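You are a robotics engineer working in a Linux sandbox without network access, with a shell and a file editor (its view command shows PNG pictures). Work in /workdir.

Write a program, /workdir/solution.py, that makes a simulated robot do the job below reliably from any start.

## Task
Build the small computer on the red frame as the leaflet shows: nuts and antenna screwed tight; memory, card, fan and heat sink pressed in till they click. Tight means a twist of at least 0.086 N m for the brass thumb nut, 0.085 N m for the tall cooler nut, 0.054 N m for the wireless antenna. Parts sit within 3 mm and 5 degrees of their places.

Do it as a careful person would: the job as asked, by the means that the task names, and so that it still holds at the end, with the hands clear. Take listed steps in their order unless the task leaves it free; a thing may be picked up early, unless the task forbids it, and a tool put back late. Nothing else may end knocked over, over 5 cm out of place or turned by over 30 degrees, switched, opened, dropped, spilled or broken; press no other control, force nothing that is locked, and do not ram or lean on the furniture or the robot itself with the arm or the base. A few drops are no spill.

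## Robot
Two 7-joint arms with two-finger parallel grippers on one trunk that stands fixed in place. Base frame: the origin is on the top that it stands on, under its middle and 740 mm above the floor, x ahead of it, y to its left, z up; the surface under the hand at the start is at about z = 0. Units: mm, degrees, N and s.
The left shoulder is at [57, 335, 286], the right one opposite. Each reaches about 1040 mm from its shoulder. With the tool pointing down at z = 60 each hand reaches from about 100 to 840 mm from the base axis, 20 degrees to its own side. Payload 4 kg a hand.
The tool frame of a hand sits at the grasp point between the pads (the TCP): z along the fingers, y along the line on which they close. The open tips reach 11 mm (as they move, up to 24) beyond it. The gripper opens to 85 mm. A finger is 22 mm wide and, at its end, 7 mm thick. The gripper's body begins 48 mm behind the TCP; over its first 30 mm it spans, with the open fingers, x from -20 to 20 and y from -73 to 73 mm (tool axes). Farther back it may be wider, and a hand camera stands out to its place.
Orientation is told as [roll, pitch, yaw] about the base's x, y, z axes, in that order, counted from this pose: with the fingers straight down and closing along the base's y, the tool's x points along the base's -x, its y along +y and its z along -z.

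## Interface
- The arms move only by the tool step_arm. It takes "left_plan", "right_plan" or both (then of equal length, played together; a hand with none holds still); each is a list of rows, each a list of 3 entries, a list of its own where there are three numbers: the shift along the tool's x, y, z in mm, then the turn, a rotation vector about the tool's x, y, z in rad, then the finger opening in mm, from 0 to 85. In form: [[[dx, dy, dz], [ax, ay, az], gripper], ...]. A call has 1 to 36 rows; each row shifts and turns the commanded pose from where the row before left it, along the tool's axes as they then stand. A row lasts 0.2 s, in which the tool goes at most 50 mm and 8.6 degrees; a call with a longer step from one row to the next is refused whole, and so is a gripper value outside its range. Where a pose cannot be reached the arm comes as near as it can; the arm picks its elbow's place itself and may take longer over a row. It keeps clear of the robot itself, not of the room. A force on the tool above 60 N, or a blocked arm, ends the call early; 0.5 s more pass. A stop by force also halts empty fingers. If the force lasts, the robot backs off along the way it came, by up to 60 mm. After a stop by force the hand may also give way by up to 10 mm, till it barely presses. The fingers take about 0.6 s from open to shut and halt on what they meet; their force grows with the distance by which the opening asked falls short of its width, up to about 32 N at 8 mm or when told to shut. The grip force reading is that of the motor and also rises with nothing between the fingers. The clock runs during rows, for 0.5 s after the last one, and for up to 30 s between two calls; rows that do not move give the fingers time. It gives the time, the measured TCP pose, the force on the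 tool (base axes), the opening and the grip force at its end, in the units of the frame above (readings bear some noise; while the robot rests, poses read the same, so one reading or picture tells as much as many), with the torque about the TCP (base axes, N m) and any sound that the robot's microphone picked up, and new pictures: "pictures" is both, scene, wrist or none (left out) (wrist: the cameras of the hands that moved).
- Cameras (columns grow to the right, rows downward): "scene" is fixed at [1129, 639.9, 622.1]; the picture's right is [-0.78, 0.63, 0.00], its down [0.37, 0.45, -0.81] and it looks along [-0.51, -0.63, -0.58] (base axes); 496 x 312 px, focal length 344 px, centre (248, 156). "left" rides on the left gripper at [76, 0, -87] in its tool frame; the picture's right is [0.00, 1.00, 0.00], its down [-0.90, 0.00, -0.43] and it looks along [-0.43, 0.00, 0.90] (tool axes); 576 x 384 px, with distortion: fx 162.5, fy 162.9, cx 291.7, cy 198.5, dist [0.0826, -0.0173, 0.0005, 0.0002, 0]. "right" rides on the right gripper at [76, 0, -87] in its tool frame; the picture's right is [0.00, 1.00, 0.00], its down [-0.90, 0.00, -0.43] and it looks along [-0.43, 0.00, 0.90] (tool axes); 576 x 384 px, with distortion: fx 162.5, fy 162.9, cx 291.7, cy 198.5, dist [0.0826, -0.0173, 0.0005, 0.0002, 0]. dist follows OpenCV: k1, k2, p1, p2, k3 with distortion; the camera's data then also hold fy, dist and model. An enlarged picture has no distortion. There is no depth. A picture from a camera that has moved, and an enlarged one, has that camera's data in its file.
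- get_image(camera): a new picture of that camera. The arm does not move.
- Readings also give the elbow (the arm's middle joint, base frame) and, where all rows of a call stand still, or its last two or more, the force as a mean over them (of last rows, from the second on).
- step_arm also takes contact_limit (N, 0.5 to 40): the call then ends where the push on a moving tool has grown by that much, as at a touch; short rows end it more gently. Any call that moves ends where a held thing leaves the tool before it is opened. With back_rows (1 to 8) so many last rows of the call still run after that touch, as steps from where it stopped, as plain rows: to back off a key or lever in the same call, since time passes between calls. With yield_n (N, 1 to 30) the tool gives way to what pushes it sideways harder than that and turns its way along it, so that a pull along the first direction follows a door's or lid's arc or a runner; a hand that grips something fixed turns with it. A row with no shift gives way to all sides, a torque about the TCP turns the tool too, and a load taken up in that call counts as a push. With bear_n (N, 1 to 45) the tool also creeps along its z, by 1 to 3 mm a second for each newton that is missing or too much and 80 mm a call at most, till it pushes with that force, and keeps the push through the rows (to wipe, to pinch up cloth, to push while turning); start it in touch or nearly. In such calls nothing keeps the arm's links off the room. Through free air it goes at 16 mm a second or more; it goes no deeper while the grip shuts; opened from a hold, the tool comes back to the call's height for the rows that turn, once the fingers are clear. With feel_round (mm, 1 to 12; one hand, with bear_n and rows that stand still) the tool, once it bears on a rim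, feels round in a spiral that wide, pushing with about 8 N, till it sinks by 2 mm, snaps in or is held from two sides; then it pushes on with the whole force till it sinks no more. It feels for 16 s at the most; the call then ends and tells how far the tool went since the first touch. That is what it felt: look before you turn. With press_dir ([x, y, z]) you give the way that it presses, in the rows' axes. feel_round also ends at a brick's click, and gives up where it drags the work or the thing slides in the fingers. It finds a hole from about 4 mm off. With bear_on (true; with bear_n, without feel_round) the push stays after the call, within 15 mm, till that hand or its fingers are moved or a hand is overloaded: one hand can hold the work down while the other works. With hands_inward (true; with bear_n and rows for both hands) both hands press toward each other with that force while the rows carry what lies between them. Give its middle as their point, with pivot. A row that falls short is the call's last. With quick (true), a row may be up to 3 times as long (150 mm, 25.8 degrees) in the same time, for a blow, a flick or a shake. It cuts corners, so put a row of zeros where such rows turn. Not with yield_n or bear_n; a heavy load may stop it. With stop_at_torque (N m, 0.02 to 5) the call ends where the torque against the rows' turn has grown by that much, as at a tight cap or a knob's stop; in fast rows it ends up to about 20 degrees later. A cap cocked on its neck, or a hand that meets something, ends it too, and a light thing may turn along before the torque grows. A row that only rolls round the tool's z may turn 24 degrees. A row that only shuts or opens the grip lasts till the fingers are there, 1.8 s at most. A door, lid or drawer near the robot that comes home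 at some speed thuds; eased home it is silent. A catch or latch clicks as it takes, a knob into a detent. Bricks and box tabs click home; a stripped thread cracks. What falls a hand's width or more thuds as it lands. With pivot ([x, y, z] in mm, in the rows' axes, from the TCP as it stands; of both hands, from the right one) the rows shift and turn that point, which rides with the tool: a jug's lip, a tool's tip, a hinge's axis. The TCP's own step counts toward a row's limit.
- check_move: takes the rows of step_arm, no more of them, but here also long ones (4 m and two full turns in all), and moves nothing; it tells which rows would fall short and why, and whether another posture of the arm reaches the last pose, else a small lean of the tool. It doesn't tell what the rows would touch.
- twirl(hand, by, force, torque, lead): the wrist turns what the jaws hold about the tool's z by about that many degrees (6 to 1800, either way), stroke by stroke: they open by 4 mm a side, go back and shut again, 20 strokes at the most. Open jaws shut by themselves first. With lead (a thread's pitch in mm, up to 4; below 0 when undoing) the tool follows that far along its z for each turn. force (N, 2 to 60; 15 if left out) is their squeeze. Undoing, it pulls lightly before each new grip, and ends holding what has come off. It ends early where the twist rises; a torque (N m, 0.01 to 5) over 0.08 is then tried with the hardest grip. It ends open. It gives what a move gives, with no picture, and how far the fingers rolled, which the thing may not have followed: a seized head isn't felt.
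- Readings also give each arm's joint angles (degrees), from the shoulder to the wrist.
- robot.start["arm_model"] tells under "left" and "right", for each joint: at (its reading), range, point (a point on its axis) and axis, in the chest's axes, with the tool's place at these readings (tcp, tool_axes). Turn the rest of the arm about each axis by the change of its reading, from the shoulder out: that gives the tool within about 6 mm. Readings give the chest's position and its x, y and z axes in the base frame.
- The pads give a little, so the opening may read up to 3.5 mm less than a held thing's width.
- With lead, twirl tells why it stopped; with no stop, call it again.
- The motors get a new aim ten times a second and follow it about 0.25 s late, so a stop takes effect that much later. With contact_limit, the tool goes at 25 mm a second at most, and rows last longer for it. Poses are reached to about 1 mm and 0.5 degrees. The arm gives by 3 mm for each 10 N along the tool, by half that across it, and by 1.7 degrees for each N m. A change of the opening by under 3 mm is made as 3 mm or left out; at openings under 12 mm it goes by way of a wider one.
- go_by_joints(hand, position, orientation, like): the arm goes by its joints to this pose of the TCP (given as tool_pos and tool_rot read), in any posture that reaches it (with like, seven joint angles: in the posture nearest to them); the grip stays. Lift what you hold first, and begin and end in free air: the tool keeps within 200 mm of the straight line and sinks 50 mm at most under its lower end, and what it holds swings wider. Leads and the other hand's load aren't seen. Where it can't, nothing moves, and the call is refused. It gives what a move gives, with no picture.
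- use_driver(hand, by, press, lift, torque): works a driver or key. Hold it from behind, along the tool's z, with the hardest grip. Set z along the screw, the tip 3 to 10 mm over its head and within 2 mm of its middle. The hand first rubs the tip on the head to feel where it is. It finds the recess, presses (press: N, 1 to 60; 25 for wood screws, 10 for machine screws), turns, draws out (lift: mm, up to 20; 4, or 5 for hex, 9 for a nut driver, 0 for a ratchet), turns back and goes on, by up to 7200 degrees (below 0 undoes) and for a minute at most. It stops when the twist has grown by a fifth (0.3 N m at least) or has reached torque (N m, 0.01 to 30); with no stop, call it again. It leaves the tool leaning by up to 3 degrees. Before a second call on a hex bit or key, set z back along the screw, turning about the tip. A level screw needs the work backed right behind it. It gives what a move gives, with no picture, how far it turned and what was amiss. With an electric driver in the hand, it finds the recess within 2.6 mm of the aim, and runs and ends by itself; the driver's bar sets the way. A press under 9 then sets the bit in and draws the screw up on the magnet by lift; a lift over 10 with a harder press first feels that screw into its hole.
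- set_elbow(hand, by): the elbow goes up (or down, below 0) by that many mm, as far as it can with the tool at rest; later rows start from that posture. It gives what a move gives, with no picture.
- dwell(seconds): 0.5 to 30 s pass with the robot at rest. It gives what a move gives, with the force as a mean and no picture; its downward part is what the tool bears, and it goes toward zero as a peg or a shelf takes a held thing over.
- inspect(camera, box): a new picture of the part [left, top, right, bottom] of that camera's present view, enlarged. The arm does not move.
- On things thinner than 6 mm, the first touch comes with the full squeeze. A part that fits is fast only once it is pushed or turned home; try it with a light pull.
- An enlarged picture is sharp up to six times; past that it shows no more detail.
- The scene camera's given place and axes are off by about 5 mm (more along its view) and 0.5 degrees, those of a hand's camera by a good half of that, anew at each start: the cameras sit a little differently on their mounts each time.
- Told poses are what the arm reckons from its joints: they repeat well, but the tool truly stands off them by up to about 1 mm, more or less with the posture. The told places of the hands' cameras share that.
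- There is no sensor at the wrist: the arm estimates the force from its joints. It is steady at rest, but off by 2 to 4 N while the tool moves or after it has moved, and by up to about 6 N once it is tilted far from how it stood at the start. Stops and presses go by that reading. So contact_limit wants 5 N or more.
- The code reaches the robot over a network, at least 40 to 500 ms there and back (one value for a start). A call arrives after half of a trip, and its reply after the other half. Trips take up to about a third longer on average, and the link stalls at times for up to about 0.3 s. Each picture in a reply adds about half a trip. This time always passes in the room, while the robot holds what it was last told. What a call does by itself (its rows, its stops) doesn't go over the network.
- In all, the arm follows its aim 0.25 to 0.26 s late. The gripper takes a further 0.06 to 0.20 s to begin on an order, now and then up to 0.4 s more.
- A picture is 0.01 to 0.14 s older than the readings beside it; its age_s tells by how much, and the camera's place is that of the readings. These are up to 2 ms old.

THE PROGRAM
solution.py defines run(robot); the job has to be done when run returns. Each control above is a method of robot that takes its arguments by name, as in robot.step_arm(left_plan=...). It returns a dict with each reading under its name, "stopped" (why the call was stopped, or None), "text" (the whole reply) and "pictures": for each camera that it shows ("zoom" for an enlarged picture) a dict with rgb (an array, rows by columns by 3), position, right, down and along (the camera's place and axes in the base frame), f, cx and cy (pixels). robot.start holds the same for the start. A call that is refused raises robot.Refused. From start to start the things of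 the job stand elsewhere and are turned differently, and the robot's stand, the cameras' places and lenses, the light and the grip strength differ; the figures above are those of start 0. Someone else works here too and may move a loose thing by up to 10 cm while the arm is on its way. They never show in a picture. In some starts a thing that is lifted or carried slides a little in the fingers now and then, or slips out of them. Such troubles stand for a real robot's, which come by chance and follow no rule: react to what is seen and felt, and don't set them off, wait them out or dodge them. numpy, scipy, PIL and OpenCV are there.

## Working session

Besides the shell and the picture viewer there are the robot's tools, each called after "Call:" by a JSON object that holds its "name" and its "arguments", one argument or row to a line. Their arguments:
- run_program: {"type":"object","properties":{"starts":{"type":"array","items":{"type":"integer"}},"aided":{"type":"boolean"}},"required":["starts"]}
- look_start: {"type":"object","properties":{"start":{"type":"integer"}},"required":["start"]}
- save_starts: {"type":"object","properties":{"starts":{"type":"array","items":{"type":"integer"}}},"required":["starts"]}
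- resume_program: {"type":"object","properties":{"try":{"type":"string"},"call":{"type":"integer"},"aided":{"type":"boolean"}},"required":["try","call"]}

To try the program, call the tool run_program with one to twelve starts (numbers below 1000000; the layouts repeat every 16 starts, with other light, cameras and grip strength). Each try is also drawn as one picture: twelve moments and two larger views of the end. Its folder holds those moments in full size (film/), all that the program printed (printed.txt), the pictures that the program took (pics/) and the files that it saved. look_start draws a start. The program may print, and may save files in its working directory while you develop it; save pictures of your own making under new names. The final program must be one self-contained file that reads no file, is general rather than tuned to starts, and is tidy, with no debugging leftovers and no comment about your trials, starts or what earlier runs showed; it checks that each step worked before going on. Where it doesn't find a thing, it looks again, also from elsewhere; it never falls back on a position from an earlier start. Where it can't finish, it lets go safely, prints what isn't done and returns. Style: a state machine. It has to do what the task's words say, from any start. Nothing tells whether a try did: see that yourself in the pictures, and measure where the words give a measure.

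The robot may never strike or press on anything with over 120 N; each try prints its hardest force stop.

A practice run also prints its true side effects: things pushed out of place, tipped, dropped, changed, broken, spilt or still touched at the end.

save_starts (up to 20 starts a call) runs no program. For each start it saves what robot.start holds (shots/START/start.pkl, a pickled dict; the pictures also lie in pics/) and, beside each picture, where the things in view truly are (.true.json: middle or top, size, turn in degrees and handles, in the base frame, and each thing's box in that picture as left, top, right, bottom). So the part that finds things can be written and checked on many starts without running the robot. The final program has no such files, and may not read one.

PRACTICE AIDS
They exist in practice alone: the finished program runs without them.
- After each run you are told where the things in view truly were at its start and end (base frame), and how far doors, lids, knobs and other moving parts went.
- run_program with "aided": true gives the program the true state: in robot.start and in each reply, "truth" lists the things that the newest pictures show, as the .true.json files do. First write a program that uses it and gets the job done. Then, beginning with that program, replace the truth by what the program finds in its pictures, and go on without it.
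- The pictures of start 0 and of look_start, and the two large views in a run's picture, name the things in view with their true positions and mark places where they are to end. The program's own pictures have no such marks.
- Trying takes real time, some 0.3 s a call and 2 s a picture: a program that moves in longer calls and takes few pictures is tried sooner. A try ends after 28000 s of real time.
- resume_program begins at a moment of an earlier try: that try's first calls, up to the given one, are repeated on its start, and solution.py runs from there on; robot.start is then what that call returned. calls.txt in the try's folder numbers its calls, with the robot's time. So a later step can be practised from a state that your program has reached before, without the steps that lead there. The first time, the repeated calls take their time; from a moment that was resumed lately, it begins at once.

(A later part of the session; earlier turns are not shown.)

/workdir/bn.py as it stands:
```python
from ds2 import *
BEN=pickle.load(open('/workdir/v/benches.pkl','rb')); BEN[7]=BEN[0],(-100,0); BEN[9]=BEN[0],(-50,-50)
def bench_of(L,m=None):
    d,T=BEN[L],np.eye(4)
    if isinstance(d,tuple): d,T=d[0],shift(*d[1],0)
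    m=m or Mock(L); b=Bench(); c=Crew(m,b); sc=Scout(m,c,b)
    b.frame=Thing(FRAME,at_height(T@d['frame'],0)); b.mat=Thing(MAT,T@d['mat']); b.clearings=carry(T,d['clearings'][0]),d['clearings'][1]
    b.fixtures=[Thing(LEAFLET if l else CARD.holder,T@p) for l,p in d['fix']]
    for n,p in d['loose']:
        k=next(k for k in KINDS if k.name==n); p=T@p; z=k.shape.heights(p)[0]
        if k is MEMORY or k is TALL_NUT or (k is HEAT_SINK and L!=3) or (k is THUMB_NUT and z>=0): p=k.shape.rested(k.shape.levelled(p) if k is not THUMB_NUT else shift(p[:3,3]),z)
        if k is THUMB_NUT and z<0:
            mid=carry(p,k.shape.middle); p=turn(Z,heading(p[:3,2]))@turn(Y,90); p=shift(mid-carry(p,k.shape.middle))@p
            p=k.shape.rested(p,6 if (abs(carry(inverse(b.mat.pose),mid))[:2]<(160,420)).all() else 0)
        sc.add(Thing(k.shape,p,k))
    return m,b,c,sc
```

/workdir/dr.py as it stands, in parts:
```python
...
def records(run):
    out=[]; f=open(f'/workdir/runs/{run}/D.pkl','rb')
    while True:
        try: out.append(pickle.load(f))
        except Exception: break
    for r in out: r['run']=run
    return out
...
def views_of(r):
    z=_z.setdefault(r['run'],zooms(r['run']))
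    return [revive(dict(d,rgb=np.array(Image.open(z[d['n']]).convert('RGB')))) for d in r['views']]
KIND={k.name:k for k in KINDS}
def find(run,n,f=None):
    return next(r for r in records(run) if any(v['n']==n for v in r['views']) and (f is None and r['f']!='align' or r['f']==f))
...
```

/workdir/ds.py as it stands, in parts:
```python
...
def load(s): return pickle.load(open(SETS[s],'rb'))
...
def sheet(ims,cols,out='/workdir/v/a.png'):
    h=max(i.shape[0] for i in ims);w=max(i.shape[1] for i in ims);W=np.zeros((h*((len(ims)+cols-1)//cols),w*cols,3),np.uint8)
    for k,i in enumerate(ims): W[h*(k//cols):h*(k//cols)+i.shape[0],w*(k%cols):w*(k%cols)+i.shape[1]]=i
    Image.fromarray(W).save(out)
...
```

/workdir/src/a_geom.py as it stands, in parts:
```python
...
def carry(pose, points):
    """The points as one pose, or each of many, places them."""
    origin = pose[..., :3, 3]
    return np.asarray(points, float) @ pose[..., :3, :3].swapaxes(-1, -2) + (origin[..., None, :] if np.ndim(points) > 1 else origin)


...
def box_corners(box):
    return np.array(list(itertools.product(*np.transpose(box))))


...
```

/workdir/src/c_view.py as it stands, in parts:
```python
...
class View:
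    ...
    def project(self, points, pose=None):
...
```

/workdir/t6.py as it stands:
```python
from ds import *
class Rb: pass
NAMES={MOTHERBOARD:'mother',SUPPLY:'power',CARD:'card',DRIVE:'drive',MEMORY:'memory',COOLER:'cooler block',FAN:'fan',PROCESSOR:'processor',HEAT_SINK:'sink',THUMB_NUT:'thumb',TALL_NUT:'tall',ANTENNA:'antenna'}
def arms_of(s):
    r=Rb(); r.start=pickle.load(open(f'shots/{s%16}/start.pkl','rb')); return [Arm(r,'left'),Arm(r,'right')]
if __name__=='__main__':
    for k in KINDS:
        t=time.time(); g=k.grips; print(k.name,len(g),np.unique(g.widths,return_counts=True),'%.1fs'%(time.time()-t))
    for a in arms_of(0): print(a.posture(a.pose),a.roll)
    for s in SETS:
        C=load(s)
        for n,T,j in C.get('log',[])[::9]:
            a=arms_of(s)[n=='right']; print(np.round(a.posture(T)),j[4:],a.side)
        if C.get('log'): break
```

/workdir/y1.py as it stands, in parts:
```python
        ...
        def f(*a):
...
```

```bash
cd /workdir && cat src/j_build.py; cat dev_head.py y1.py subsets.txt
```

```text
# --------------------------------------------------------------------------
# The state machine.
# --------------------------------------------------------------------------

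class Builder:
    """Each state is a method that does one thing, checks it and returns the next state; a setback leads to recover()."""

    MOST_STATES = 600
    MOST_SETBACKS = 7       # in one step

    def __init__(self, robot):
        self.robot, self.bench = robot, Bench()
        self.crew = Crew(robot, self.bench)
        self.scout = Scout(robot, self.crew, self.bench)
        self.steps, self.arm = list(STEPS), self.crew.arms[0]
        self.part = self.leg = self.failed = None
        self.setbacks = self.turned = 0

    def run(self):
        state = self.prepare
        for _ in range(self.MOST_STATES):
            try:
                state = state()
            except (Trouble, self.robot.Refused) as trouble:
                state = self.set_back(state, trouble)
            if state is None:
                break
        self.finish()

    @property
    def step(self):
        return self.steps[0]

    def planner(self):
        return Planner(self.bench, self.crew, self.part, self.step)

    # -- finding the next part

    def prepare(self):
        for arm in self.crew.arms:
            arm.unwind()
        self.scout.find_frame()
        return self.survey

    def survey(self):
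        self.scout.survey()
        return self.choose

    def choose(self):
        if not self.steps:
            return None
        parts = [thing for thing in self.bench.loose if thing.kind is self.step.kind]
        if not parts:
            self.part = None
            raise Trouble('it is nowhere to be seen')
        seat = self.bench.seat(self.step)[:3, 3]
        self.part, self.turned = min(parts, key=lambda part: np.linalg.norm(part.middle - seat)), 0
        return self.locate

    def locate(self):
        if self.scout.locate(self.part):
            self.scout.check_neighbours(self.part)
            return self.pick
        self.bench.loose.remove(self.part)
        self.part = None
        raise Trouble('it is gone from where it was')

    # -- picking it up and taking it along

    def pick(self):
        part = self.part
        arm, part.pose, grip = self.planner().pick()
        self.arm = arm
        self.crew.travel(arm, arm.off(part.pose @ grip.poses[0], part), slack(grip.widths[0]))
        if not self.scout.confirm(part, arm.look_at(part.corners, 15)):
            raise Trouble('it is not where it was')
        goal = part.pose @ grip.poses[0]
        self.take(arm, grip, arm.off(goal, part), goal)
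        lifted = arm.within_reach(raised(arm.aim, 18), arm.REACH + 2)
        if arm.move(lifted, step=5, contact_limit=22):
            self.let_go(arm)
            raise Trouble('it does not come up')
        return self.carry

    def take(self, arm, grip, *way):
        """Brings the open fingers round the part and shuts them."""
        if arm.creep(*way) > 2.5:
            raise Trouble('the fingers met something')
        arm.grip(0)
        if not -4.5 < arm.opening - grip.widths[0] < 2.5:
            arm.grip(slack(max(grip.widths[0], arm.opening)))
            raise Trouble('the fingers did not shut on it')
        # The fingers centre and square the part across their faces; along them it stays where it was.
        arm.load = Load(self.part, grip, nudged(np.eye(4), gap(np.eye(4), inverse(arm.pose) @ way[-1]) * (1, 0, 1, 0, 1, 0)) @ inverse(grip.poses[0]))
        self.check_load(arm, arm.look_at(self.part.corners, 15))

    def check_load(self, arm, view):
        """Tells whether the part is still held as it was meant to be; if not, the grip is taken as it now is."""
        load = arm.load
        self.scout.follow(load, view)
        distance, angle = apart(inverse(load.pose), load.grip.poses[0])
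        if distance < 3 and angle < 4:
            return True
        load.grip = Grips(inverse(load.pose)[None], load.grip.widths, load.grip.costs)
        return False

    def carry(self):
        self.leg = self.planner().next_leg(self.arm, self.arm.load.grip)
        return {'seat': self.seat, 'rest': self.put_down, 'pass': self.pass_on}[self.leg.end]

    def put_down(self):
        arm, pose = self.arm, self.leg.pose
        self.crew.travel(arm, raised(pose, 14) @ inverse(arm.load.pose))
        if not self.check_load(arm, arm.look_at(self.part.corners, 15)):
            return self.carry
        arm.creep(raised(pose, -4) @ inverse(arm.load.pose))
        if self.part.pose[2, 3] > pose[2, 3] + 4:
            raise Trouble('something is in the way')
        self.let_go(arm)
        return self.locate

    def pass_on(self):
        giver, taker, part, grip = self.arm, self.crew.other(self.arm), self.part, self.leg.grip
        self.crew.travel(giver, self.leg.pose @ inverse(giver.load.pose))
        if not self.check_load(giver, giver.look_at(part.corners, 15)):
            return self.carry
        try:
            self.crew.cross(taker, part.pose @ grip.poses[0] @ shift(0, 0, -90), slack(grip.widths[0], 12))
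            taker.go(part.pose @ grip.poses[0] @ shift(0, 0, -40), step=20, rest=1)
            if not self.scout.confirm(part, taker.look_at(part.corners, 15), (1.5,) * 6):
                raise Trouble('the other hand does not see it')
            goal = part.pose @ grip.poses[0]
            self.take(taker, grip, goal @ shift(0, 0, -35), goal)
        except Trouble:
            taker.load = None
            taker.grip(slack(grip.widths[0], 12))
            taker.move(taker.aim @ shift(0, 0, -90), step=20)
            raise
        width, giver.load, self.arm = giver.load.grip.widths[0], None, taker
        giver.grip(slack(width))
        giver.go(giver.aim @ shift(0, 0, -70), step=20)
        self.crew.park(giver)
        self.check_load(taker, taker.look_at(part.corners, 15))
        return self.carry

    def let_go(self, arm):
        width, arm.load = arm.load.grip.widths[0], None
        arm.grip(slack(width))
        arm.go(arm.off(arm.aim, self.part), step=12)

    # -- putting it in

    def seat(self):
        arm, step, part, bench = self.arm, self.step, self.part, self.bench
        twin = at_height(inverse(bench.seat(step)) @ self.leg.pose, 0)

        def over(height):
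            return arm.within_reach(raised(bench.seat(step) @ twin, height) @ inverse(arm.load.pose), arm.REACH + 3)

        def height():
            return part.pose[2, 3] - bench.seat(step)[2, 3]

        self.crew.travel(arm, over(step.mouth + 30))
        for lower in (True, False):
            seat = bench.seat(step)[:3, 3]
            view = arm.look_at(np.vstack([part.corners, part.corners - height() * Z]), 40)
            if not self.check_load(arm, view):
                return self.carry
            if not self.scout.align([view], seat, bench.host(step)):
                raise Trouble('the frame is not where it was')
            if lower:
                arm.go(over(step.mouth + 5), step=12, rest=2)
        arm.heard.clear()
        arm.creep(over(step.mouth + 4), over(step.rest - 4))
        lead_in = step.mouth - step.rest
        if height() > step.rest + 0.5 * lead_in:
            felt = arm.feel_round()
            if height() > step.rest + (0.85 if felt else 0.65) * lead_in:
                raise Trouble('it does not go in')
        if step.thread and height() < step.rest - 2.8:
            raise Trouble('it went down beside its thread')
        for force in (20, 26) if step.press_at else ():
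            if not self.clicked:
                arm.push(force)
        self.let_go(arm)
        return self.mount if step.press_at and self.clicked else self.verify

    @property
    def clicked(self):
        return any(re.search('snap|click', sound) for sound in self.arm.heard)

    def verify(self):
        part, step = self.part, self.step
        views = self.scout.examine(part)
        if not self.scout.align(views, part.middle, self.bench.host(step)):
            raise Trouble('the frame is not where it was')
        if not self.scout.match(part, views, flips=False):
            raise Trouble('it is not to be seen in its place')
        aside, over, angle = part.kind.offset(part.pose, self.bench.seat(step))
        if aside > 2.2 or over > step.rest + 2.2 or angle > (12 if step.thread else 3.5):
            raise Trouble(f'it sits {aside:.1f} mm aside, {over:.1f} mm high and {angle:.0f} degrees off')
        return self.screw if step.thread else self.press if step.press_at else self.mount

    def press(self):
        """Presses a part home from above with the shut fingers."""
        arm, part = self.arm, self.part
        poses = np.array([arm.aimed(carry(part.pose, self.step.press_at), tip_reach(0), roll) for roll in range(-120, 121, 30)])
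        pose = poses[np.argmax(np.minimum(self.bench.relief(part).headroom(poses, hand_skin(0.0, 0.0), 3), 6) - arm.effort(poses))]
        self.crew.travel(arm, arm.within_reach(raised(pose, 14), arm.REACH + 2), 0)
        arm.heard.clear()
        arm.creep(raised(pose, -6))
        for force in (24, 32, 40):
            if not self.clicked:
                arm.push(force)
        arm.go(raised(pose, 14))
        if not self.clicked:
            raise Trouble('it does not click')
        return self.mount

    def screw(self):
        """Runs a nut most of the way down in long strokes, and tightens it by feel."""
        step, thread, part = self.step, self.step.thread, self.part
        middle = (thread.tips + thread.top) / 2

        def grasp(arm, roll):
            return arm.aimed(carry(self.bench.seat(step), middle * Z), tip_reach(thread.width) - middle + thread.tips, roll)

        arm = self.arm = min(self.crew.arms, key=lambda arm: angle_between(grasp(arm, 0)[:3, 2], -Z) + 2 * (arm is not self.arm))
        self.crew.travel(arm, arm.off(grasp(arm, -100), part), slack(thread.width))
        if not self.scout.align([arm.look_at(part.corners, 45)], part.middle):
            raise Trouble('the frame is not where it was')
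        if arm.creep(arm.off(grasp(arm, -100), part), grasp(arm, -100)) > 2.5:
            raise Trouble('the fingers met something')
        free_run = 360 * step.rest / thread.pitch - 350
        for _ in range(12):
            degrees = min(160 - arm.roll, free_run - self.turned)
            if degrees > 20:
                self.turned += degrees
                arm.stroke(degrees, arm.roll + degrees + (160 if free_run - self.turned > 20 else 60), thread.width, thread.pitch)
        stops = 0
        for _ in range(6):
            arm.go(grasp(arm, arm.posture(arm.aim)[3]), step=5)
            self.turned += 1
            stops = (stops + 1) * arm.twirl(by=720, force=15, torque=thread.torque, lead=thread.pitch)
            if stops == 2:
                arm.go(arm.off(arm.aim, part), step=12)
                return self.mount
        raise Trouble('it does not get tight')

    def mount(self):
        part, step = self.part, self.steps.pop(0)
        seat = self.bench.seat(step)
        part.pose = seat if step.thread or step.press_at else at_height(part.shape.levelled(part.pose), seat[2, 3])
        self.bench.loose.remove(part)
        self.bench.mounted.append(part)
        self.part, self.setbacks = None, 0
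        return self.choose

    # -- when something goes wrong

    def set_back(self, state, trouble):
        self.setbacks += 1
        print(f'{self.step.kind.name}, {state.__name__}: {trouble}')
        if state != self.recover:
            self.failed = state
        if isinstance(trouble, Dropped):
            self.arm.load = None
            floor = self.bench.relief(self.part).heights(self.part.middle)
            self.part.pose = self.part.shape.rested(self.part.pose, float(floor))
        return self.recover if self.setbacks <= self.MOST_SETBACKS else None

    def recover(self):
        arm, failed = self.arm, self.failed
        if not arm.load and arm.asked < arm.opening:
            arm.grip(slack(arm.opening))
        if failed in (self.seat, self.verify, self.press, self.screw):
            self.scout.check_frame(arm)
        if arm.load:
            return self.carry
        if failed == self.prepare:
            return self.prepare
        if self.part is None:
            return self.survey
        return self.screw if self.turned else self.locate

    def finish(self):
        """Puts down what is still held, takes the hands away and tells what isn't done."""
        for action in (self.unload, *(partial(self.crew.park, arm) for arm in (self.arm, self.crew.other(self.arm)))):
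            try:
                action()
            except (Trouble, self.robot.Refused) as trouble:
                print(f'while finishing: {trouble}')
        left = [step.kind.name for step in self.steps]
        print('Not done: ' + ', '.join(left) + '.' if left else 'The computer is built.')

    def unload(self):
        arm, part = self.arm, self.part
        if arm.load:
            points, room = self.bench.clearings
            free = self.bench.relief(part).heights(points, part.shape.radius) <= MAT_TOP
            spot = points[np.argmax(np.minimum(room, part.shape.radius + 30) * free - np.linalg.norm(points - part.middle, axis=1) / 50)]
            pose = part.shape.rested(shift(spot - part.middle) @ part.pose, spot[2])
            self.crew.travel(arm, arm.within_reach(raised(pose, 30) @ inverse(arm.load.pose)))
            arm.creep(raised(arm.aim, -45))
            self.let_go(arm)


def run(robot):
    Builder(robot).run()


# ======== development harness ========
import os, pickle, sys, time, traceback
np.set_printoptions(precision=1, suppress=True, linewidth=200)
TRUE_NAMES={MOTHERBOARD:'mother',SUPPLY:'power',CARD:'card',DRIVE:'drive',MEMORY:'memory',COOLER:'cooler block',FAN:'fan',PROCESSOR:'processor',HEAT_SINK:'sink',THUMB_NUT:'thumb',TALL_NUT:'tall',ANTENNA:'antenna'}
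class Watchdog(BaseException): pass
class Watched:
    """Counts calls and real time; logs; keeps the newest truth."""
    def __init__(s,robot,calls,minutes):
        s.r,s.left,s.end=robot,calls,time.time()+60*minutes; s.start,s.Refused=robot.start,robot.Refused; s.truth=[]; s.n=0; s.t=0
        s.log=open('log.txt','w'); s.seen={}
    def say(s,*a): print(*a,file=s.log,flush=True)
    def __getattr__(s,name):
        def call(**k):
            s.n+=1
            if s.n>s.left or time.time()>s.end: raise Watchdog()
            try: r=getattr(s.r,name)(**k)
            except s.Refused as e: s.say('#%d'%s.n,name,'REFUSED',e); raise
            s.t=r.get('time',s.t); t=r.get('truth')
            if t is not None and r.get('pictures'):
                s.truth=t if isinstance(t,list) else t['things']
                for x in s.truth: s.seen[(x['name'],tuple(x['centre']))]=x
            h=k.get('hand') or k.get('camera') or ('left' if 'left_plan' in k else 'right')
            if name!='inspect' and h!='scene':
                extra=' | '.join(l for l in r['text'].split('\n') if not re.match(r'(left|right)_|chest|time|(left|right) joints|truth',l)).split('; the commanded')[0][:230]
                s.say('#%d t%.0f'%(s.n,s.t),name[:5],h[0],len(k.get(h+'_plan',())),{a:b for a,b in k.items() if a in('contact_limit','bear_n','feel_round','torque','by')} or '',r[h+'_tool_pos'],r[h+'_tool_rot'],'F',r[h+'_force'],'w',r[h+'_grip_width'],'J7',r[h+'_joint angles'][6],extra)
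            else: s.say('#%d t%.0f'%(s.n,s.t),name,h,k.get('box'))
            return r
        return call
def frozen(v): return {k:x for k,x in v.__dict__.items() if k not in('smooth','hsv','edges')}
def true_error(w,thing,pose=None):
    pose=thing.pose if pose is None else pose; m=carry(pose,thing.shape.middle)
    ts=[t for t in w.truth if TRUE_NAMES.get(thing.kind,'~') in t['name']]
    if not ts: return 'no truth'
    t=min(ts,key=lambda t:np.linalg.norm(m-t['centre'])); n=thing.kind.turns
    yaw=wrapped((heading(pose[:3,0])-t['yaw']+90)*n)/n if n else 0
    return 'err %s foot %+.1f yaw %+.1f tilt %.0f/%.0f'%((m-t['centre'])[:2],thing.shape.heights(pose)[0]-t['foot_top_z'][0],yaw,angle_between(pose[:3,2],Z),t['tilt'])
def dump_bench(b):
    tag=lambda t:(t.kind.name if t.kind else None,t.shape.bounds,t.pose)
    return dict(frame=b.frame.pose,mat=b.mat.pose,fixtures=[tag(t) for t in b.fixtures],loose=[tag(t) for t in b.loose],mounted=[tag(t) for t in b.mounted])

START=int(os.getcwd().split('start')[-1]) if 'start' in os.getcwd() else 0
SUBSETS=eval(open('/workdir/subsets.txt').read())
def run(robot):
    w=Watched(robot,1500,SUBSETS['minutes']); B=Builder(w); sc=B.scout; D=open('D.pkl','wb'); pics=[0]; t00=time.time()
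    if START in SUBSETS: B.steps=[STEPS[k] for k in SUBSETS[START]]
    B.MOST_SETBACKS=SUBSETS.get('setbacks',7)
    look=Arm.look
    def numbered(a,box): v=look(a,box); v.n=pics[0]; pics[0]+=1; return v
    Arm.look=numbered
    def snap():
        b=B.bench; tag=lambda t:(t.kind.name if t.kind else 'leaflet' if t.shape is LEAFLET else 'holder '+next(k.name for k in KINDS if k.holder is t.shape),t.pose,b.fixtures.index(t.holder) if t.holder else None)
        return dict(frame=b.frame.pose,mat=b.mat and b.mat.pose,fixtures=[tag(t) for t in b.fixtures],loose=[tag(t) for t in b.loose],mounted=[tag(t) for t in b.mounted])
    bare=lambda vs:[{k:x for k,x in frozen(v).items() if k!='rgb'} for v in vs]
    def record(**k): pickle.dump(dict(k,truth=w.truth,call=w.n),D); D.flush()
    def wrap(name,f): real=getattr(sc,name); setattr(sc,name,lambda *a,**k:f(real,*a,**k))
    def match(real,t,vs,**k):
        s0,p=snap(),t.pose; r=real(t,vs,**k); record(f='match',bench=s0,kind=t.kind.name,pose=p,views=bare(vs),out=t.pose,ok=r,k=k)
        w.say('  MATCH',t.kind.name,r,'pic',vs[0].n,'%.2f'%sc.likeness(t,vs)(t.pose[None],.7)[0],t.middle,true_error(w,t)); return r
    def confirm(real,t,v,*a):
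        s0,p=snap(),t.pose; r=real(t,v,*a); record(f='confirm',bench=s0,kind=t.kind.name,pose=p,views=bare([v]),out=t.pose,ok=r)
        w.say('  CONFIRM',r,'pic',v.n,'%.2f'%sc.likeness(t,[v])(t.pose[None],.7)[0],'moved',gap(p,t.pose),true_error(w,t)); return r
    def follow(real,l,v):
        p,s=l.pose,l.shown; r=real(l,v); record(f='follow',kind=l.part.kind.name,pose=p,shown=s,width=l.grip.widths[0],views=bare([v]),out=l.pose)
        w.say('  FOLLOW pic',v.n,'slid %.1f %.1f'%r,'shown-pose',gap(l.pose@shift(l.part.shape.middle),l.shown@shift(l.part.shape.middle)),true_error(w,l.part)); return r
    def align(real,vs,pt,host=None):
        s0,p=snap(),B.bench.frame.pose; r=real(vs,pt,host); record(f='align',bench=s0,point=pt,views=bare(vs),out=B.bench.frame.pose,ok=r)
        w.say('  ALIGN',r,'pic',vs[0].n,'sup %.2f'%last[0],'by',carry(B.bench.frame.pose@inverse(p),pt)-pt,'frame',gap(np.eye(4),B.bench.frame.pose)[[0,1,2,5]],*[true_error(w,t) for t in B.bench.mounted[:1]]); return r
    def candidates(real,kind,*a,**k):
        r=real(kind,*a,**k); keep,w.truth=w.truth,list(w.seen.values()); w.say('  CAND',kind.name,[('%.2f'%c,carry(p,kind.shape.middle).round().tolist(),true_error(w,Thing(kind.shape,p,kind))[:18]) for p,c in r]); w.truth=keep; return r
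    for n,f in dict(match=match,confirm=confirm,follow=follow,align=align,candidates=candidates).items(): wrap(n,f)
    last=[0]; adj=adjust
    def noted(*a): r=adj(*a); last[0]=r[1]; return r
    globals()['adjust']=noted
    def spy(name):
        real=getattr(Builder,name)
        def f(*a):
            w.say('==',name,B.steps and B.step.kind.name,'t%.0f real %.0f'%(w.t,time.time()-t00),*a[1:2]*(name=='set_back'))
            if name=='let_go' and B.steps: w.say('  HEIGHT %.1f'%(B.part.pose[2,3]-B.bench.seat(B.step)[2,3]),'rest',B.step.rest,B.arm.heard)
            try: r=real(B,*a)
            except (Trouble,w.Refused): raise
            except Exception as e: w.say(traceback.format_exc()); print(traceback.format_exc()[-300:]); raise Trouble('BUG')
            if name=='set_back' and r is None and START in SUBSETS and len(B.steps)>1 and B.step.kind not in(MOTHERBOARD,COOLER):
                B.unload(); B.steps.pop(0); B.setbacks=0; B.part=None; return B.choose
            return r
        f.__name__=name; setattr(B,name,f)
    for n in 'prepare survey choose locate pick carry put_down pass_on seat let_go verify press screw mount set_back recover'.split(): spy(n)
    try: B.run()
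    except Watchdog: print('WATCHDOG at',B.steps and B.step.kind.name,len(B.steps),'left')
    except Exception: print(traceback.format_exc()[-400:])
    import resource; print('t %.0f real %.0f cpu %.0f rss %d pics %d'%(w.t,time.time()-t00,time.process_time(),resource.getrusage(0).ru_maxrss/1e3,pics[0]))
{'minutes':21,'setbacks':2,
 32:[0,1,2,3], 35:[0,3,4,5,8], 34:[0,9,10,12,11], 44:[13,14,15,0,12], 45:[0,1,2], 41:[0,4,5,6,7,8], 37:[0,12,11,13,15,9]}
```

```bash
cd /workdir && cat dr.py ds.py t21.py t26.py ed.py; ls runs; du -sh runs; df -h . | tail -1; free -m
```

```text
from ds2 import *
def records(run):
    out=[]; f=open(f'/workdir/runs/{run}/D.pkl','rb')
    while True:
        try: out.append(pickle.load(f))
        except Exception: break
    for r in out: r['run']=run
    return out
_z={}
def views_of(r):
    z=_z.setdefault(r['run'],zooms(r['run']))
    return [revive(dict(d,rgb=np.array(Image.open(z[d['n']]).convert('RGB')))) for d in r['views']]
KIND={k.name:k for k in KINDS}
def find(run,n,f=None):
    return next(r for r in records(run) if any(v['n']==n for v in r['views']) and (f is None and r['f']!='align' or r['f']==f))
ORG={1:(-50,50),2:(-50,-50),6:(-50,-50),9:(-50,-50),4:(-100,0),7:(-100,0),15:(-100,0),10:(-100,-50),12:(-150,50)}
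def origin(s): return shift(*np.add((685,-65),ORG.get(s%16,(0,0))),0)
def mounts(run):
    v=records(run)[0]['views'][0]; return inverse(v['tool'])@v['told']
def view_at(run,n,err=np.eye(4),opening=85.3):
    v=View(pic(zooms(run)[n]),err,opening=opening); v.tool=v.told@inverse(TM); v.n=n; return v
TM=mounts('017_start32')
import glob,pickle,json,time,sys
for f in sorted(glob.glob('/workdir/src/*.py')): exec(compile(open(f).read(),f,'exec'))
from PIL import Image
np.set_printoptions(precision=2,suppress=True,linewidth=170)
def revive(d,mount=None):
    v=View.__new__(View); v.__dict__.update({k:x for k,x in d.items() if x is not None or k=='tool'})
    if mount is not None: v.pose=v.told@mount
    v.eye=v.pose[:3,3]
    return v
SETS={int(f.split('start')[1].split('/')[0]):f for f in sorted(glob.glob('/workdir/runs/*/C.pkl'))}
def load(s): return pickle.load(open(SETS[s],'rb'))
def truth(s):
    out={}
    for f in glob.glob(f'/workdir/shots/{s%16}/pics/*.true.json'):
        for t in json.load(open(f))['things']: out[(t['name'],tuple(t['centre']))]=t
    out.update(load(s)['truth']); return list(out.values())
def overlay(view,items,sc=2,fingers=True,col=(255,0,255)):
    im=cv2.resize(view.rgb,None,fx=sc,fy=sc,interpolation=cv2.INTER_CUBIC)
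    for sh,T in items:
        _,px,_=visible_edges(sh,T,view,(),fingers)
        for u,v in (px+.5)*sc-.5: cv2.circle(im,(int(u*16),int(v*16)),12,col,-1,cv2.LINE_AA,4)
    return im
def sheet(ims,cols,out='/workdir/v/a.png'):
    h=max(i.shape[0] for i in ims);w=max(i.shape[1] for i in ims);W=np.zeros((h*((len(ims)+cols-1)//cols),w*cols,3),np.uint8)
    for k,i in enumerate(ims): W[h*(k//cols):h*(k//cols)+i.shape[0],w*(k%cols):w*(k%cols)+i.shape[1]]=i
    Image.fromarray(W).save(out)
def G(T): return gap(np.eye(4),T)
def joint_measure(build,par,free,groups,sigT,reaches=(1.5,1.2,1,.8,.6,.5,.4,.4),fingers=True,sigp=1.5,quiet=False):
    """groups: list of (T,[views]) or (T,[views],others); shared shape parameters"""
    par=dict(par); Ts=[g[0] for g in groups]; n=len(free); N=n+6*len(groups)
    sig=np.array([sigp]*n+list(sigT)*len(groups),float); acc=np.zeros(N)
    for reach in reaches:
        sh=build(par); alt=[build({**par,k:par[k]+1e-3}) for k in free]; J=[];M=[];W=[];L=[]
        for gi,g in enumerate(groups):
            T=Ts[gi]
            for v in g[1]:
                eye=carry(inverse(T),v.eye); P,Tn=sh.edges(eye); pl=carry(T,P)
                keep=v.sees(pl,g[2] if len(g)>2 else (),fingers)&~piercing(T,sh.solids,pl,v.eye)
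                if keep.sum()<4: continue
                px=v.project(pl[keep]); al=unit(v.project(carry(T,P[keep]+.1*Tn[keep]))-px); nn=al[:,::-1]*(1,-1)
                lim=max(1.5,reach*v.scale(pl[keep].mean(0))); m,w=match_edges(v,px,nn,lim)
                j=np.zeros((keep.sum(),N))
                for a in range(6): j[:,n+6*gi+a]=((v.project(carry(nudged(T,np.eye(6)[a]*1e-3),P[keep]))-px)*nn).sum(1)/1e-3
                for a,s in enumerate(alt):
                    Q=s.edges(eye)[0]
                    if len(Q)==len(P): j[:,a]=((v.project(carry(T,Q[keep]))-px)*nn).sum(1)/1e-3
                J.append(j);M.append(m);W.append(w**2);L.append(np.full(len(m),lim))
        J,M,W,L=map(np.concatenate,(J,M,W,L)); st=np.zeros(N); pr=acc.copy(); pr[:n]=0
        for _ in range(6):
            tr=.3*W/(1+((M-J@st)/(.4*L))**2)**2
            st=np.linalg.solve(J.T@(J*tr[:,None])+np.diag(sig**-2),J.T@(tr*M)-pr/sig**2)
        acc+=st
        for k,d in zip(free,st): par[k]+=d
        Ts=[nudged(T,st[n+6*i:n+6*i+6]) for i,T in enumerate(Ts)]
    if not quiet: print('support %.2f'%np.mean((abs(M)<.8*L)&(W>.15)),{k:round(float(par[k]),2) for k in free})
    return par,Ts
from dr import *
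ims=[]
for a in sys.argv[1:]:
    s,n=map(int,a.split(':')[:2]); f=(a.split(':')+[None])[2]; r=find(f'017_start{s}',n,f); v=next(v for v in views_of(r) if v.n==n)
    if r['f']=='align': items=[(FRAME,r['out'])]
    else: items=[(KIND[r['kind']].shape, v.tool@r['out'] if r['f']=='follow' else r['out'])]
    im=overlay(v,items,1); cv2.putText(im,a+' '+r['f'],(4,14),0,.5,(255,255,0),1); ims.append(im)
sheet(ims,3)
from dr import *
import re
def pose_of(p,a):
    T=shift(p); T[:3,:3]=Rotation.from_euler('xyz',a,degrees=True).as_matrix()@DOWNWARD[:3,:3]; return T
run='017_start37'; last={}; n=0; z=zooms(run); prev=None
for l in open(f'runs/{run}/log.txt'):
    m=re.match(r'#(\d+) t\d+ \S+ ([lr]) .*?\[([^\]]*)\] \[([^\]]*)\] F',l)
    if m: last[m.group(2)]=pose_of(eval(m.group(3)),eval(m.group(4))); prev=m.group(1)
    m=re.match(r'#(\d+) t\d+ inspect (l|r)',l)
    if m and n<len(z):
        d=json.load(open(z[n][:-4]+'.json')); n+=1; T=last[m.group(2)]; C=axes_pose(d['position'],d['down'],d['along'])
        if 20<n<62 and m.group(2)=='r' and prev:
            tool=C@inverse(shift(76.3,0,-87)@np.r_[np.c_[TM[:3,:3],[0,0,0]],[[0,0,0,1]]]); print(n,T[:3,3],'yaw %.0f'%heading(T[:3,0]),'world diff',gap(T,tool),'tool diff',G(inverse(T)@tool)[:3])
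        prev=None
def sub(f,a,b):
    f='/workdir/src/'+f if not f.startswith('/') else f
    s=open(f).read(); assert s.count(a)==1,(f,a,s.count(a)); open(f,'w').write(s.replace(a,b))
def between(f,a,b,new):
    f='/workdir/src/'+f if not f.startswith('/') else f
    s=open(f).read(); assert s.count(a)==1,(a,s.count(a)); i=s.index(a); j=s.index(b,i+1) if b else len(s); open(f,'w').write(s[:i]+new+s[j:])
002_start0
003_start0
004_start0
005_start0
006_start0
007_start0
008_start4
009_start0
009_start12
010_start1
010_start10
010_start11
010_start13
010_start14
010_start15
010_start2
010_start3
010_start4
010_start5
010_start6
010_start8
011_start15
011_start16
011_start4
011_start5
012_start4
013_start7
014_start0
014_start10
014_start7
014_start9
015_start0
015_start4
015_start9
016_start17
016_start18
016_start19
016_start20
016_start21
016_start22
016_start24
016_start27
016_start28
016_start29
016_start30
016_start31
017_start32
017_start34
017_start35
017_start37
017_start41
017_start44
017_start45
1.2G	runs
/dev/vda        252G  2.7G   79G   4% /
               total        used        free      shared  buff/cache   available
Mem:            3984         352        3501          13         356        3632
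Swap:              0           0           0
```

```bash
cd /workdir && export OMP_NUM_THREADS=1 && python3 t21.py 35:52 35:60 35:66 35:74 35:90 35:100 41:63 41:66 41:68 41:71 41:99 45:53
```

```text
(no output)
```

View /workdir/v/a.png

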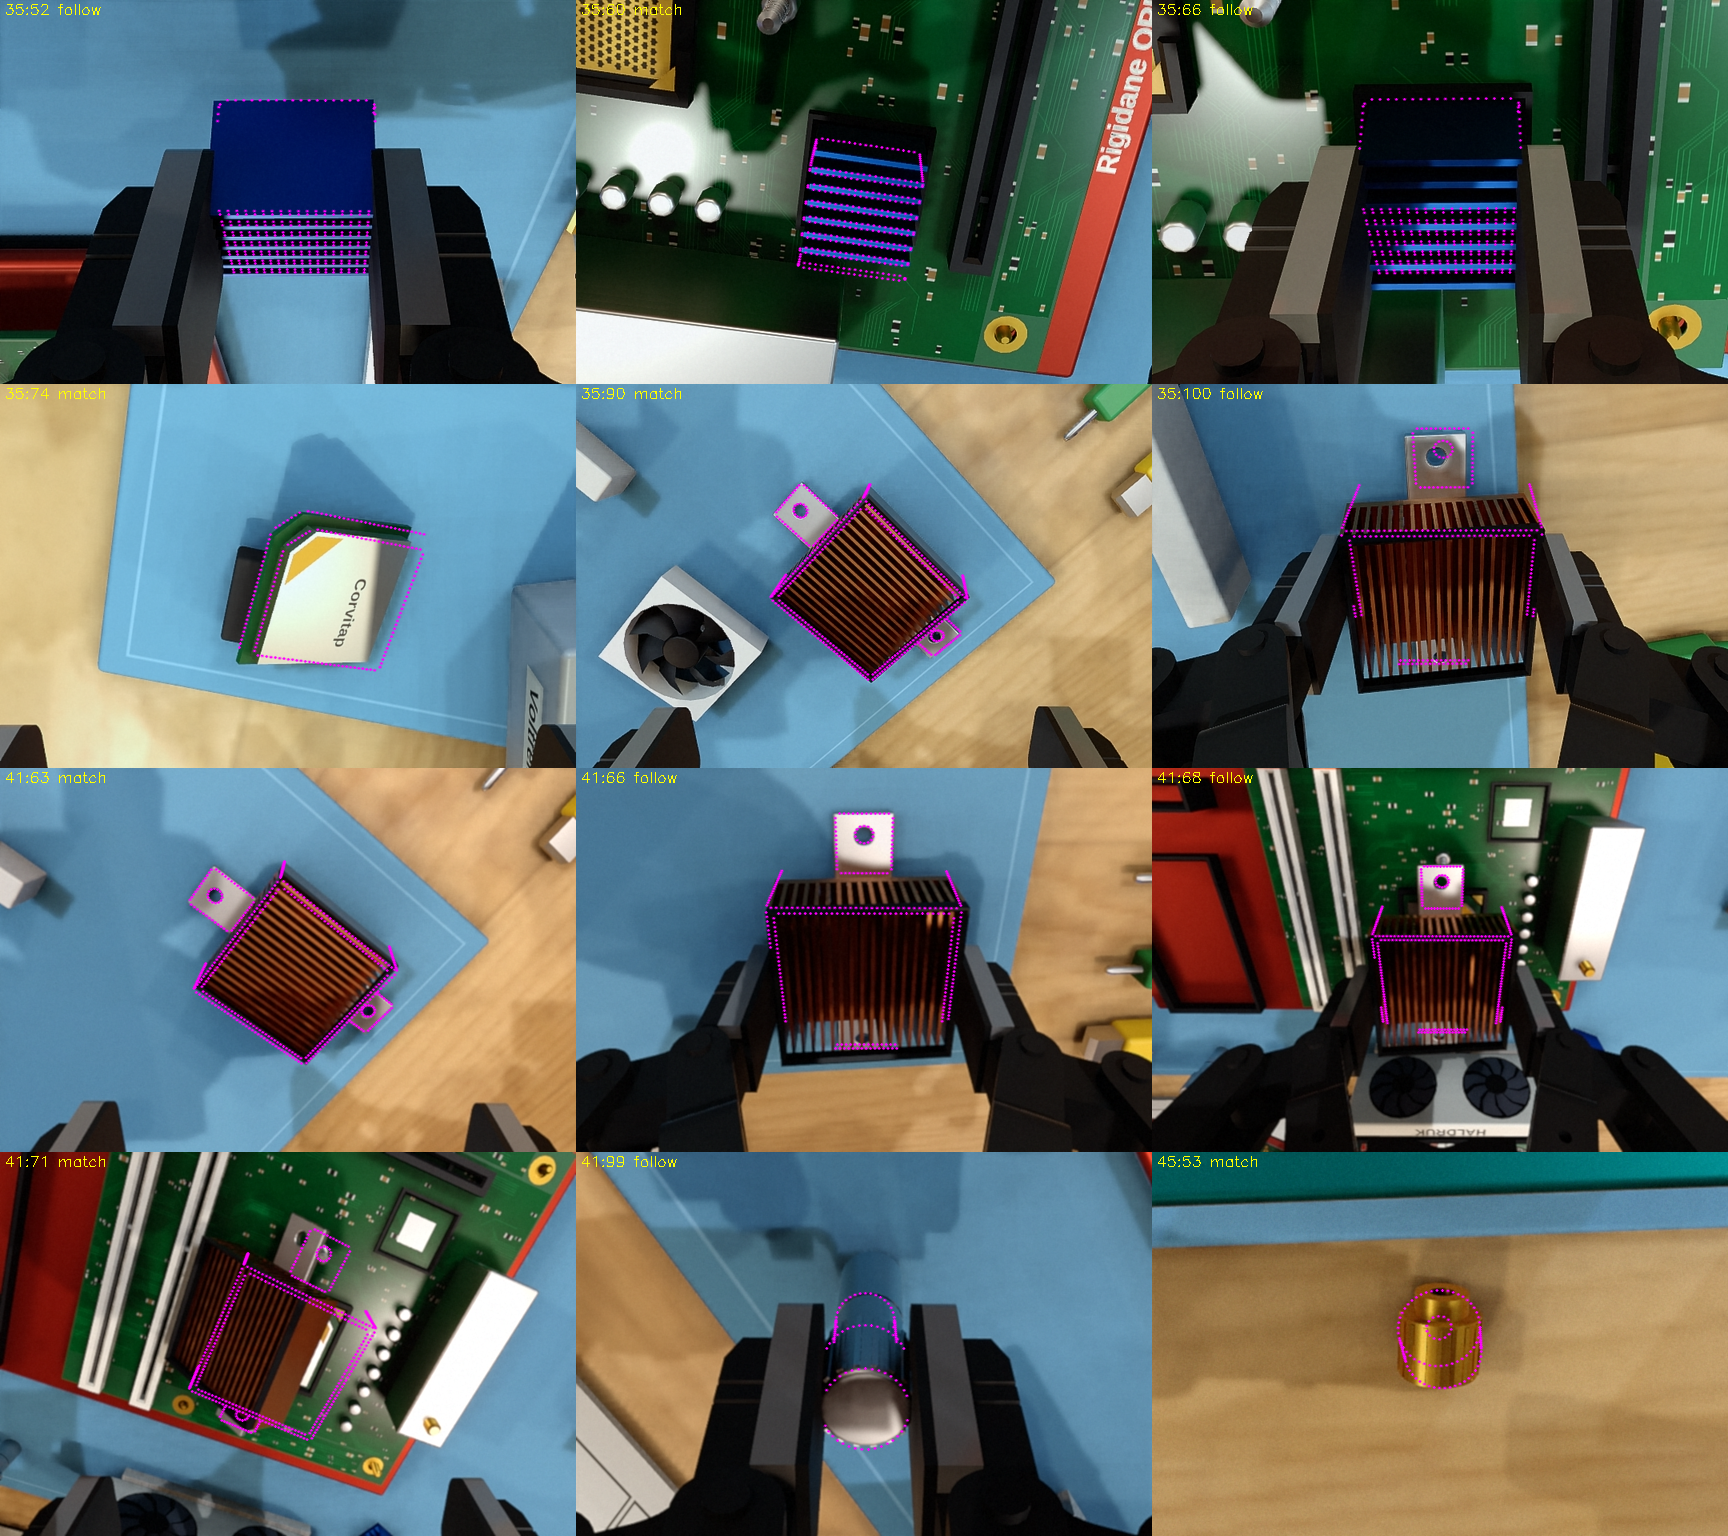

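```bash
cd /workdir && export OMP_NUM_THREADS=1 && cat t18.py ds2.py | head -70; python3 - <<'E'
from dr import *
import collections
c=collections.Counter()
for s in (32,34,35,37,41,44,45):
    for r in records(f'017_start{s}'): c[r['f'],r.get('kind')]+=1
print(c)
r=find('017_start35',74); print([t for t in r['truth'] if 'proc' in t['name']])
print({s:(f.split('/')[3],list(load(s).keys())) for s,f in list(SETS.items())[:2]}, list(SETS))
E
```

```text
from bn import *
from m5 import closes
rng=np.random.default_rng(1); m=Mock(0)
for kind in [k for k in KINDS if len(sys.argv)<2 or sys.argv[1] in k.name]:
    line=kind.name
    for t,vs in closes(NAMES[kind],test=lambda t:t['tilt']<2):
        b=Bench(); sc=Scout(m,None,b); vs=vs[:2]
        T=shift(*t['centre'][:2],t['foot_top_z'][0])@turn(Z,t['yaw']-90)
        th=Thing(kind.shape,jolted(T[None],rng.normal(size=(1,6))*(2,2,1.5,*(np.degrees(1.5/kind.shape.radius),)*3),kind.shape.middle)[0]@shift(kind.shape.middle)@turn(Z,90*rng.integers(4)*(kind in(PROCESSOR,HEAT_SINK))+180*rng.integers(2))@shift(-kind.shape.middle),kind)
        t0=time.process_time(); ok=sc.match(th,vs); L=sc.likeness(th,vs); s=L(th.pose[None],.7)[0]; o=kind.offset(th.pose,T)
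        line+=' | %s%.2f %s %.1f %+.1f %.1f° %.1fs'%('' if ok else 'NO ',s,L.terms[0].round(1),*o,time.process_time()-t0)
    print(line,flush=True)
from mock import *
import resource,os
def rss(): return round(resource.getrusage(0).ru_maxrss/1e3)
def pic(f):
    d=json.load(open(f[:-4]+'.json')); d['rgb']=np.array(Image.open(f).convert('RGB')); return d
def zooms(run): return sorted(f for f in glob.glob(f'/workdir/runs/{run}/pics/*_zoom.png'))
FULL=[17,18,19,20,22,24,28,30,31]
def survey_set(s,run='016'):
    """bench with frame, scout, 30 views"""
    m=Mock(s); m.start['pictures']={n:pic(f'/workdir/runs/{run}_start{s}/pics/000_{n}.png') for n in('left','right','scene')}
    b=Bench(); c=Crew(m,b); sc=Scout(m,c,b); fs=zooms(f'{run}_start{s}'); cache=f'/workdir/v/cal{s}.pkl'; views=[]
    cal=pickle.load(open(cache,'rb')) if os.path.exists(cache) else {}
    if not cal: sc.find_frame(); fr=b.frame.pose
    for k,a in enumerate(c.arms):
        if a.name not in cal:
            vs=[a.view_of(pic(f)) for f in fs[20*k:20*k+5]]; cal[a.name]=calibrate(fr,vs[:4],vs[4]); fr=cal[a.name][1]
        a.mount_error=cal[a.name][0]; b.frame=Thing(FRAME,cal[a.name][1]); views+=[a.view_of(pic(f)) for f in fs[20*k+5:20*k+20]]
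    pickle.dump(cal,open(cache,'wb')); return b,sc,views
from t6 import NAMES
def shot_truth(s):
    out={}
    for f in glob.glob(f'/workdir/shots/{s%16}/pics/*.true.json'):
        for t in json.load(open(f))['things']: out[(t['name'],tuple(t['centre']))]=t
    return list(out.values())
def terr(tr,kind,pose):
    m=carry(pose,kind.shape.middle); ts=[t for t in tr if NAMES[kind] in t['name']]
    return min([np.linalg.norm(m-t['centre']) for t in ts] or [-1])
Counter({('align', None): 135, ('follow', 'motherboard'): 22, ('follow', 'cooler'): 17, ('follow', 'tall cooler nut'): 17, ('follow', 'drive'): 16, ('match', 'drive'): 15, ('follow', 'power supply'): 15, ('match', 'motherboard'): 14, ('match', 'brass thumb nut'): 14, ('follow', 'processor'): 12, ('match', 'graphics card'): 10, ('follow', 'antenna'): 10, ('match', 'cooler'): 10, ('follow', 'graphics card'): 10, ('match', 'power supply'): 10, ('follow', 'memory module'): 9, ('follow', 'heat sink'): 9, ('confirm', 'brass thumb nut'): 8, ('match', 'processor'): 8, ('confirm', 'motherboard'): 7, ('follow', 'brass thumb nut'): 6, ('confirm', 'processor'): 6, ('confirm', 'graphics card'): 5, ('match', 'heat sink'): 5, ('confirm', 'cooler'): 5, ('confirm', 'drive'): 5, ('confirm', 'power supply'): 5, ('match', 'memory module'): 4, ('match', 'antenna'): 4, ('confirm', 'memory module'): 3, ('confirm', 'heat sink'): 3, ('follow', 'fan'): 3, ('confirm', 'antenna'): 2, ('match', 'fan'): 2, ('match', 'tall cooler nut'): 2, ('confirm', 'tall cooler nut'): 2, ('confirm', 'fan'): 1})
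[{'name': 'processor chip', 'centre': [767.0, 362.0, 19.0], 'size': [40.0, 40.0, 6.0], 'yaw': 87.0, 'tilt': 29, 'foot_top_z': [6.0, 32.0]}]
{0: ('009_start0', ['truth', 'frame', 'left', 'right']), 12: ('009_start12', ['truth', 'frame', 'left', 'right'])} [0, 12, 1, 10, 11, 13, 14, 2, 3, 6, 8, 15, 16, 4, 5]
```

```bash
cd /workdir && export OMP_NUM_THREADS=1 && cat > t27.py <<'E'
from dr import *
# contact sheet of all pictures of a kind: python3 t27.py kind [size] [filter f]
name=sys.argv[1]; S=int(sys.argv[2]) if len(sys.argv)>2 else 250; fs=sys.argv[3].split(',') if len(sys.argv)>3 else ('match','confirm'); ims=[]
for s in (32,34,35,37,41,44,45):
    for r in records(f'017_start{s}'):
        if r['f'] in fs and name in r.get('kind',''):
            for v in views_of(r):
                sh=KIND[r['kind']].shape; T=v.tool@r['out'] if r['f']=='follow' else r['out']
                px=v.project(carry(T,box_corners(sh.bounds))); c=(px.min(0)+px.max(0))/2; h=np.ptp(px,axis=0).max()*.58
                M=np.array([[S/2/h,0,S/2-c[0]*S/2/h],[0,S/2/h,S/2-c[1]*S/2/h]]); im=cv2.warpAffine(v.rgb,M,(S,S),flags=cv2.INTER_CUBIC)
                cv2.putText(im,f'{s}:{v.n}',(2,12),0,.45,(255,255,0),1); ims.append(im)
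sheet(ims,1750//S)
E
python3 t27.py cooler 290 match | head; python3 - <<'E'
from PIL import Image
print(Image.open('/workdir/v/a.png').size)
E
```

```text
(1740, 1160)
```

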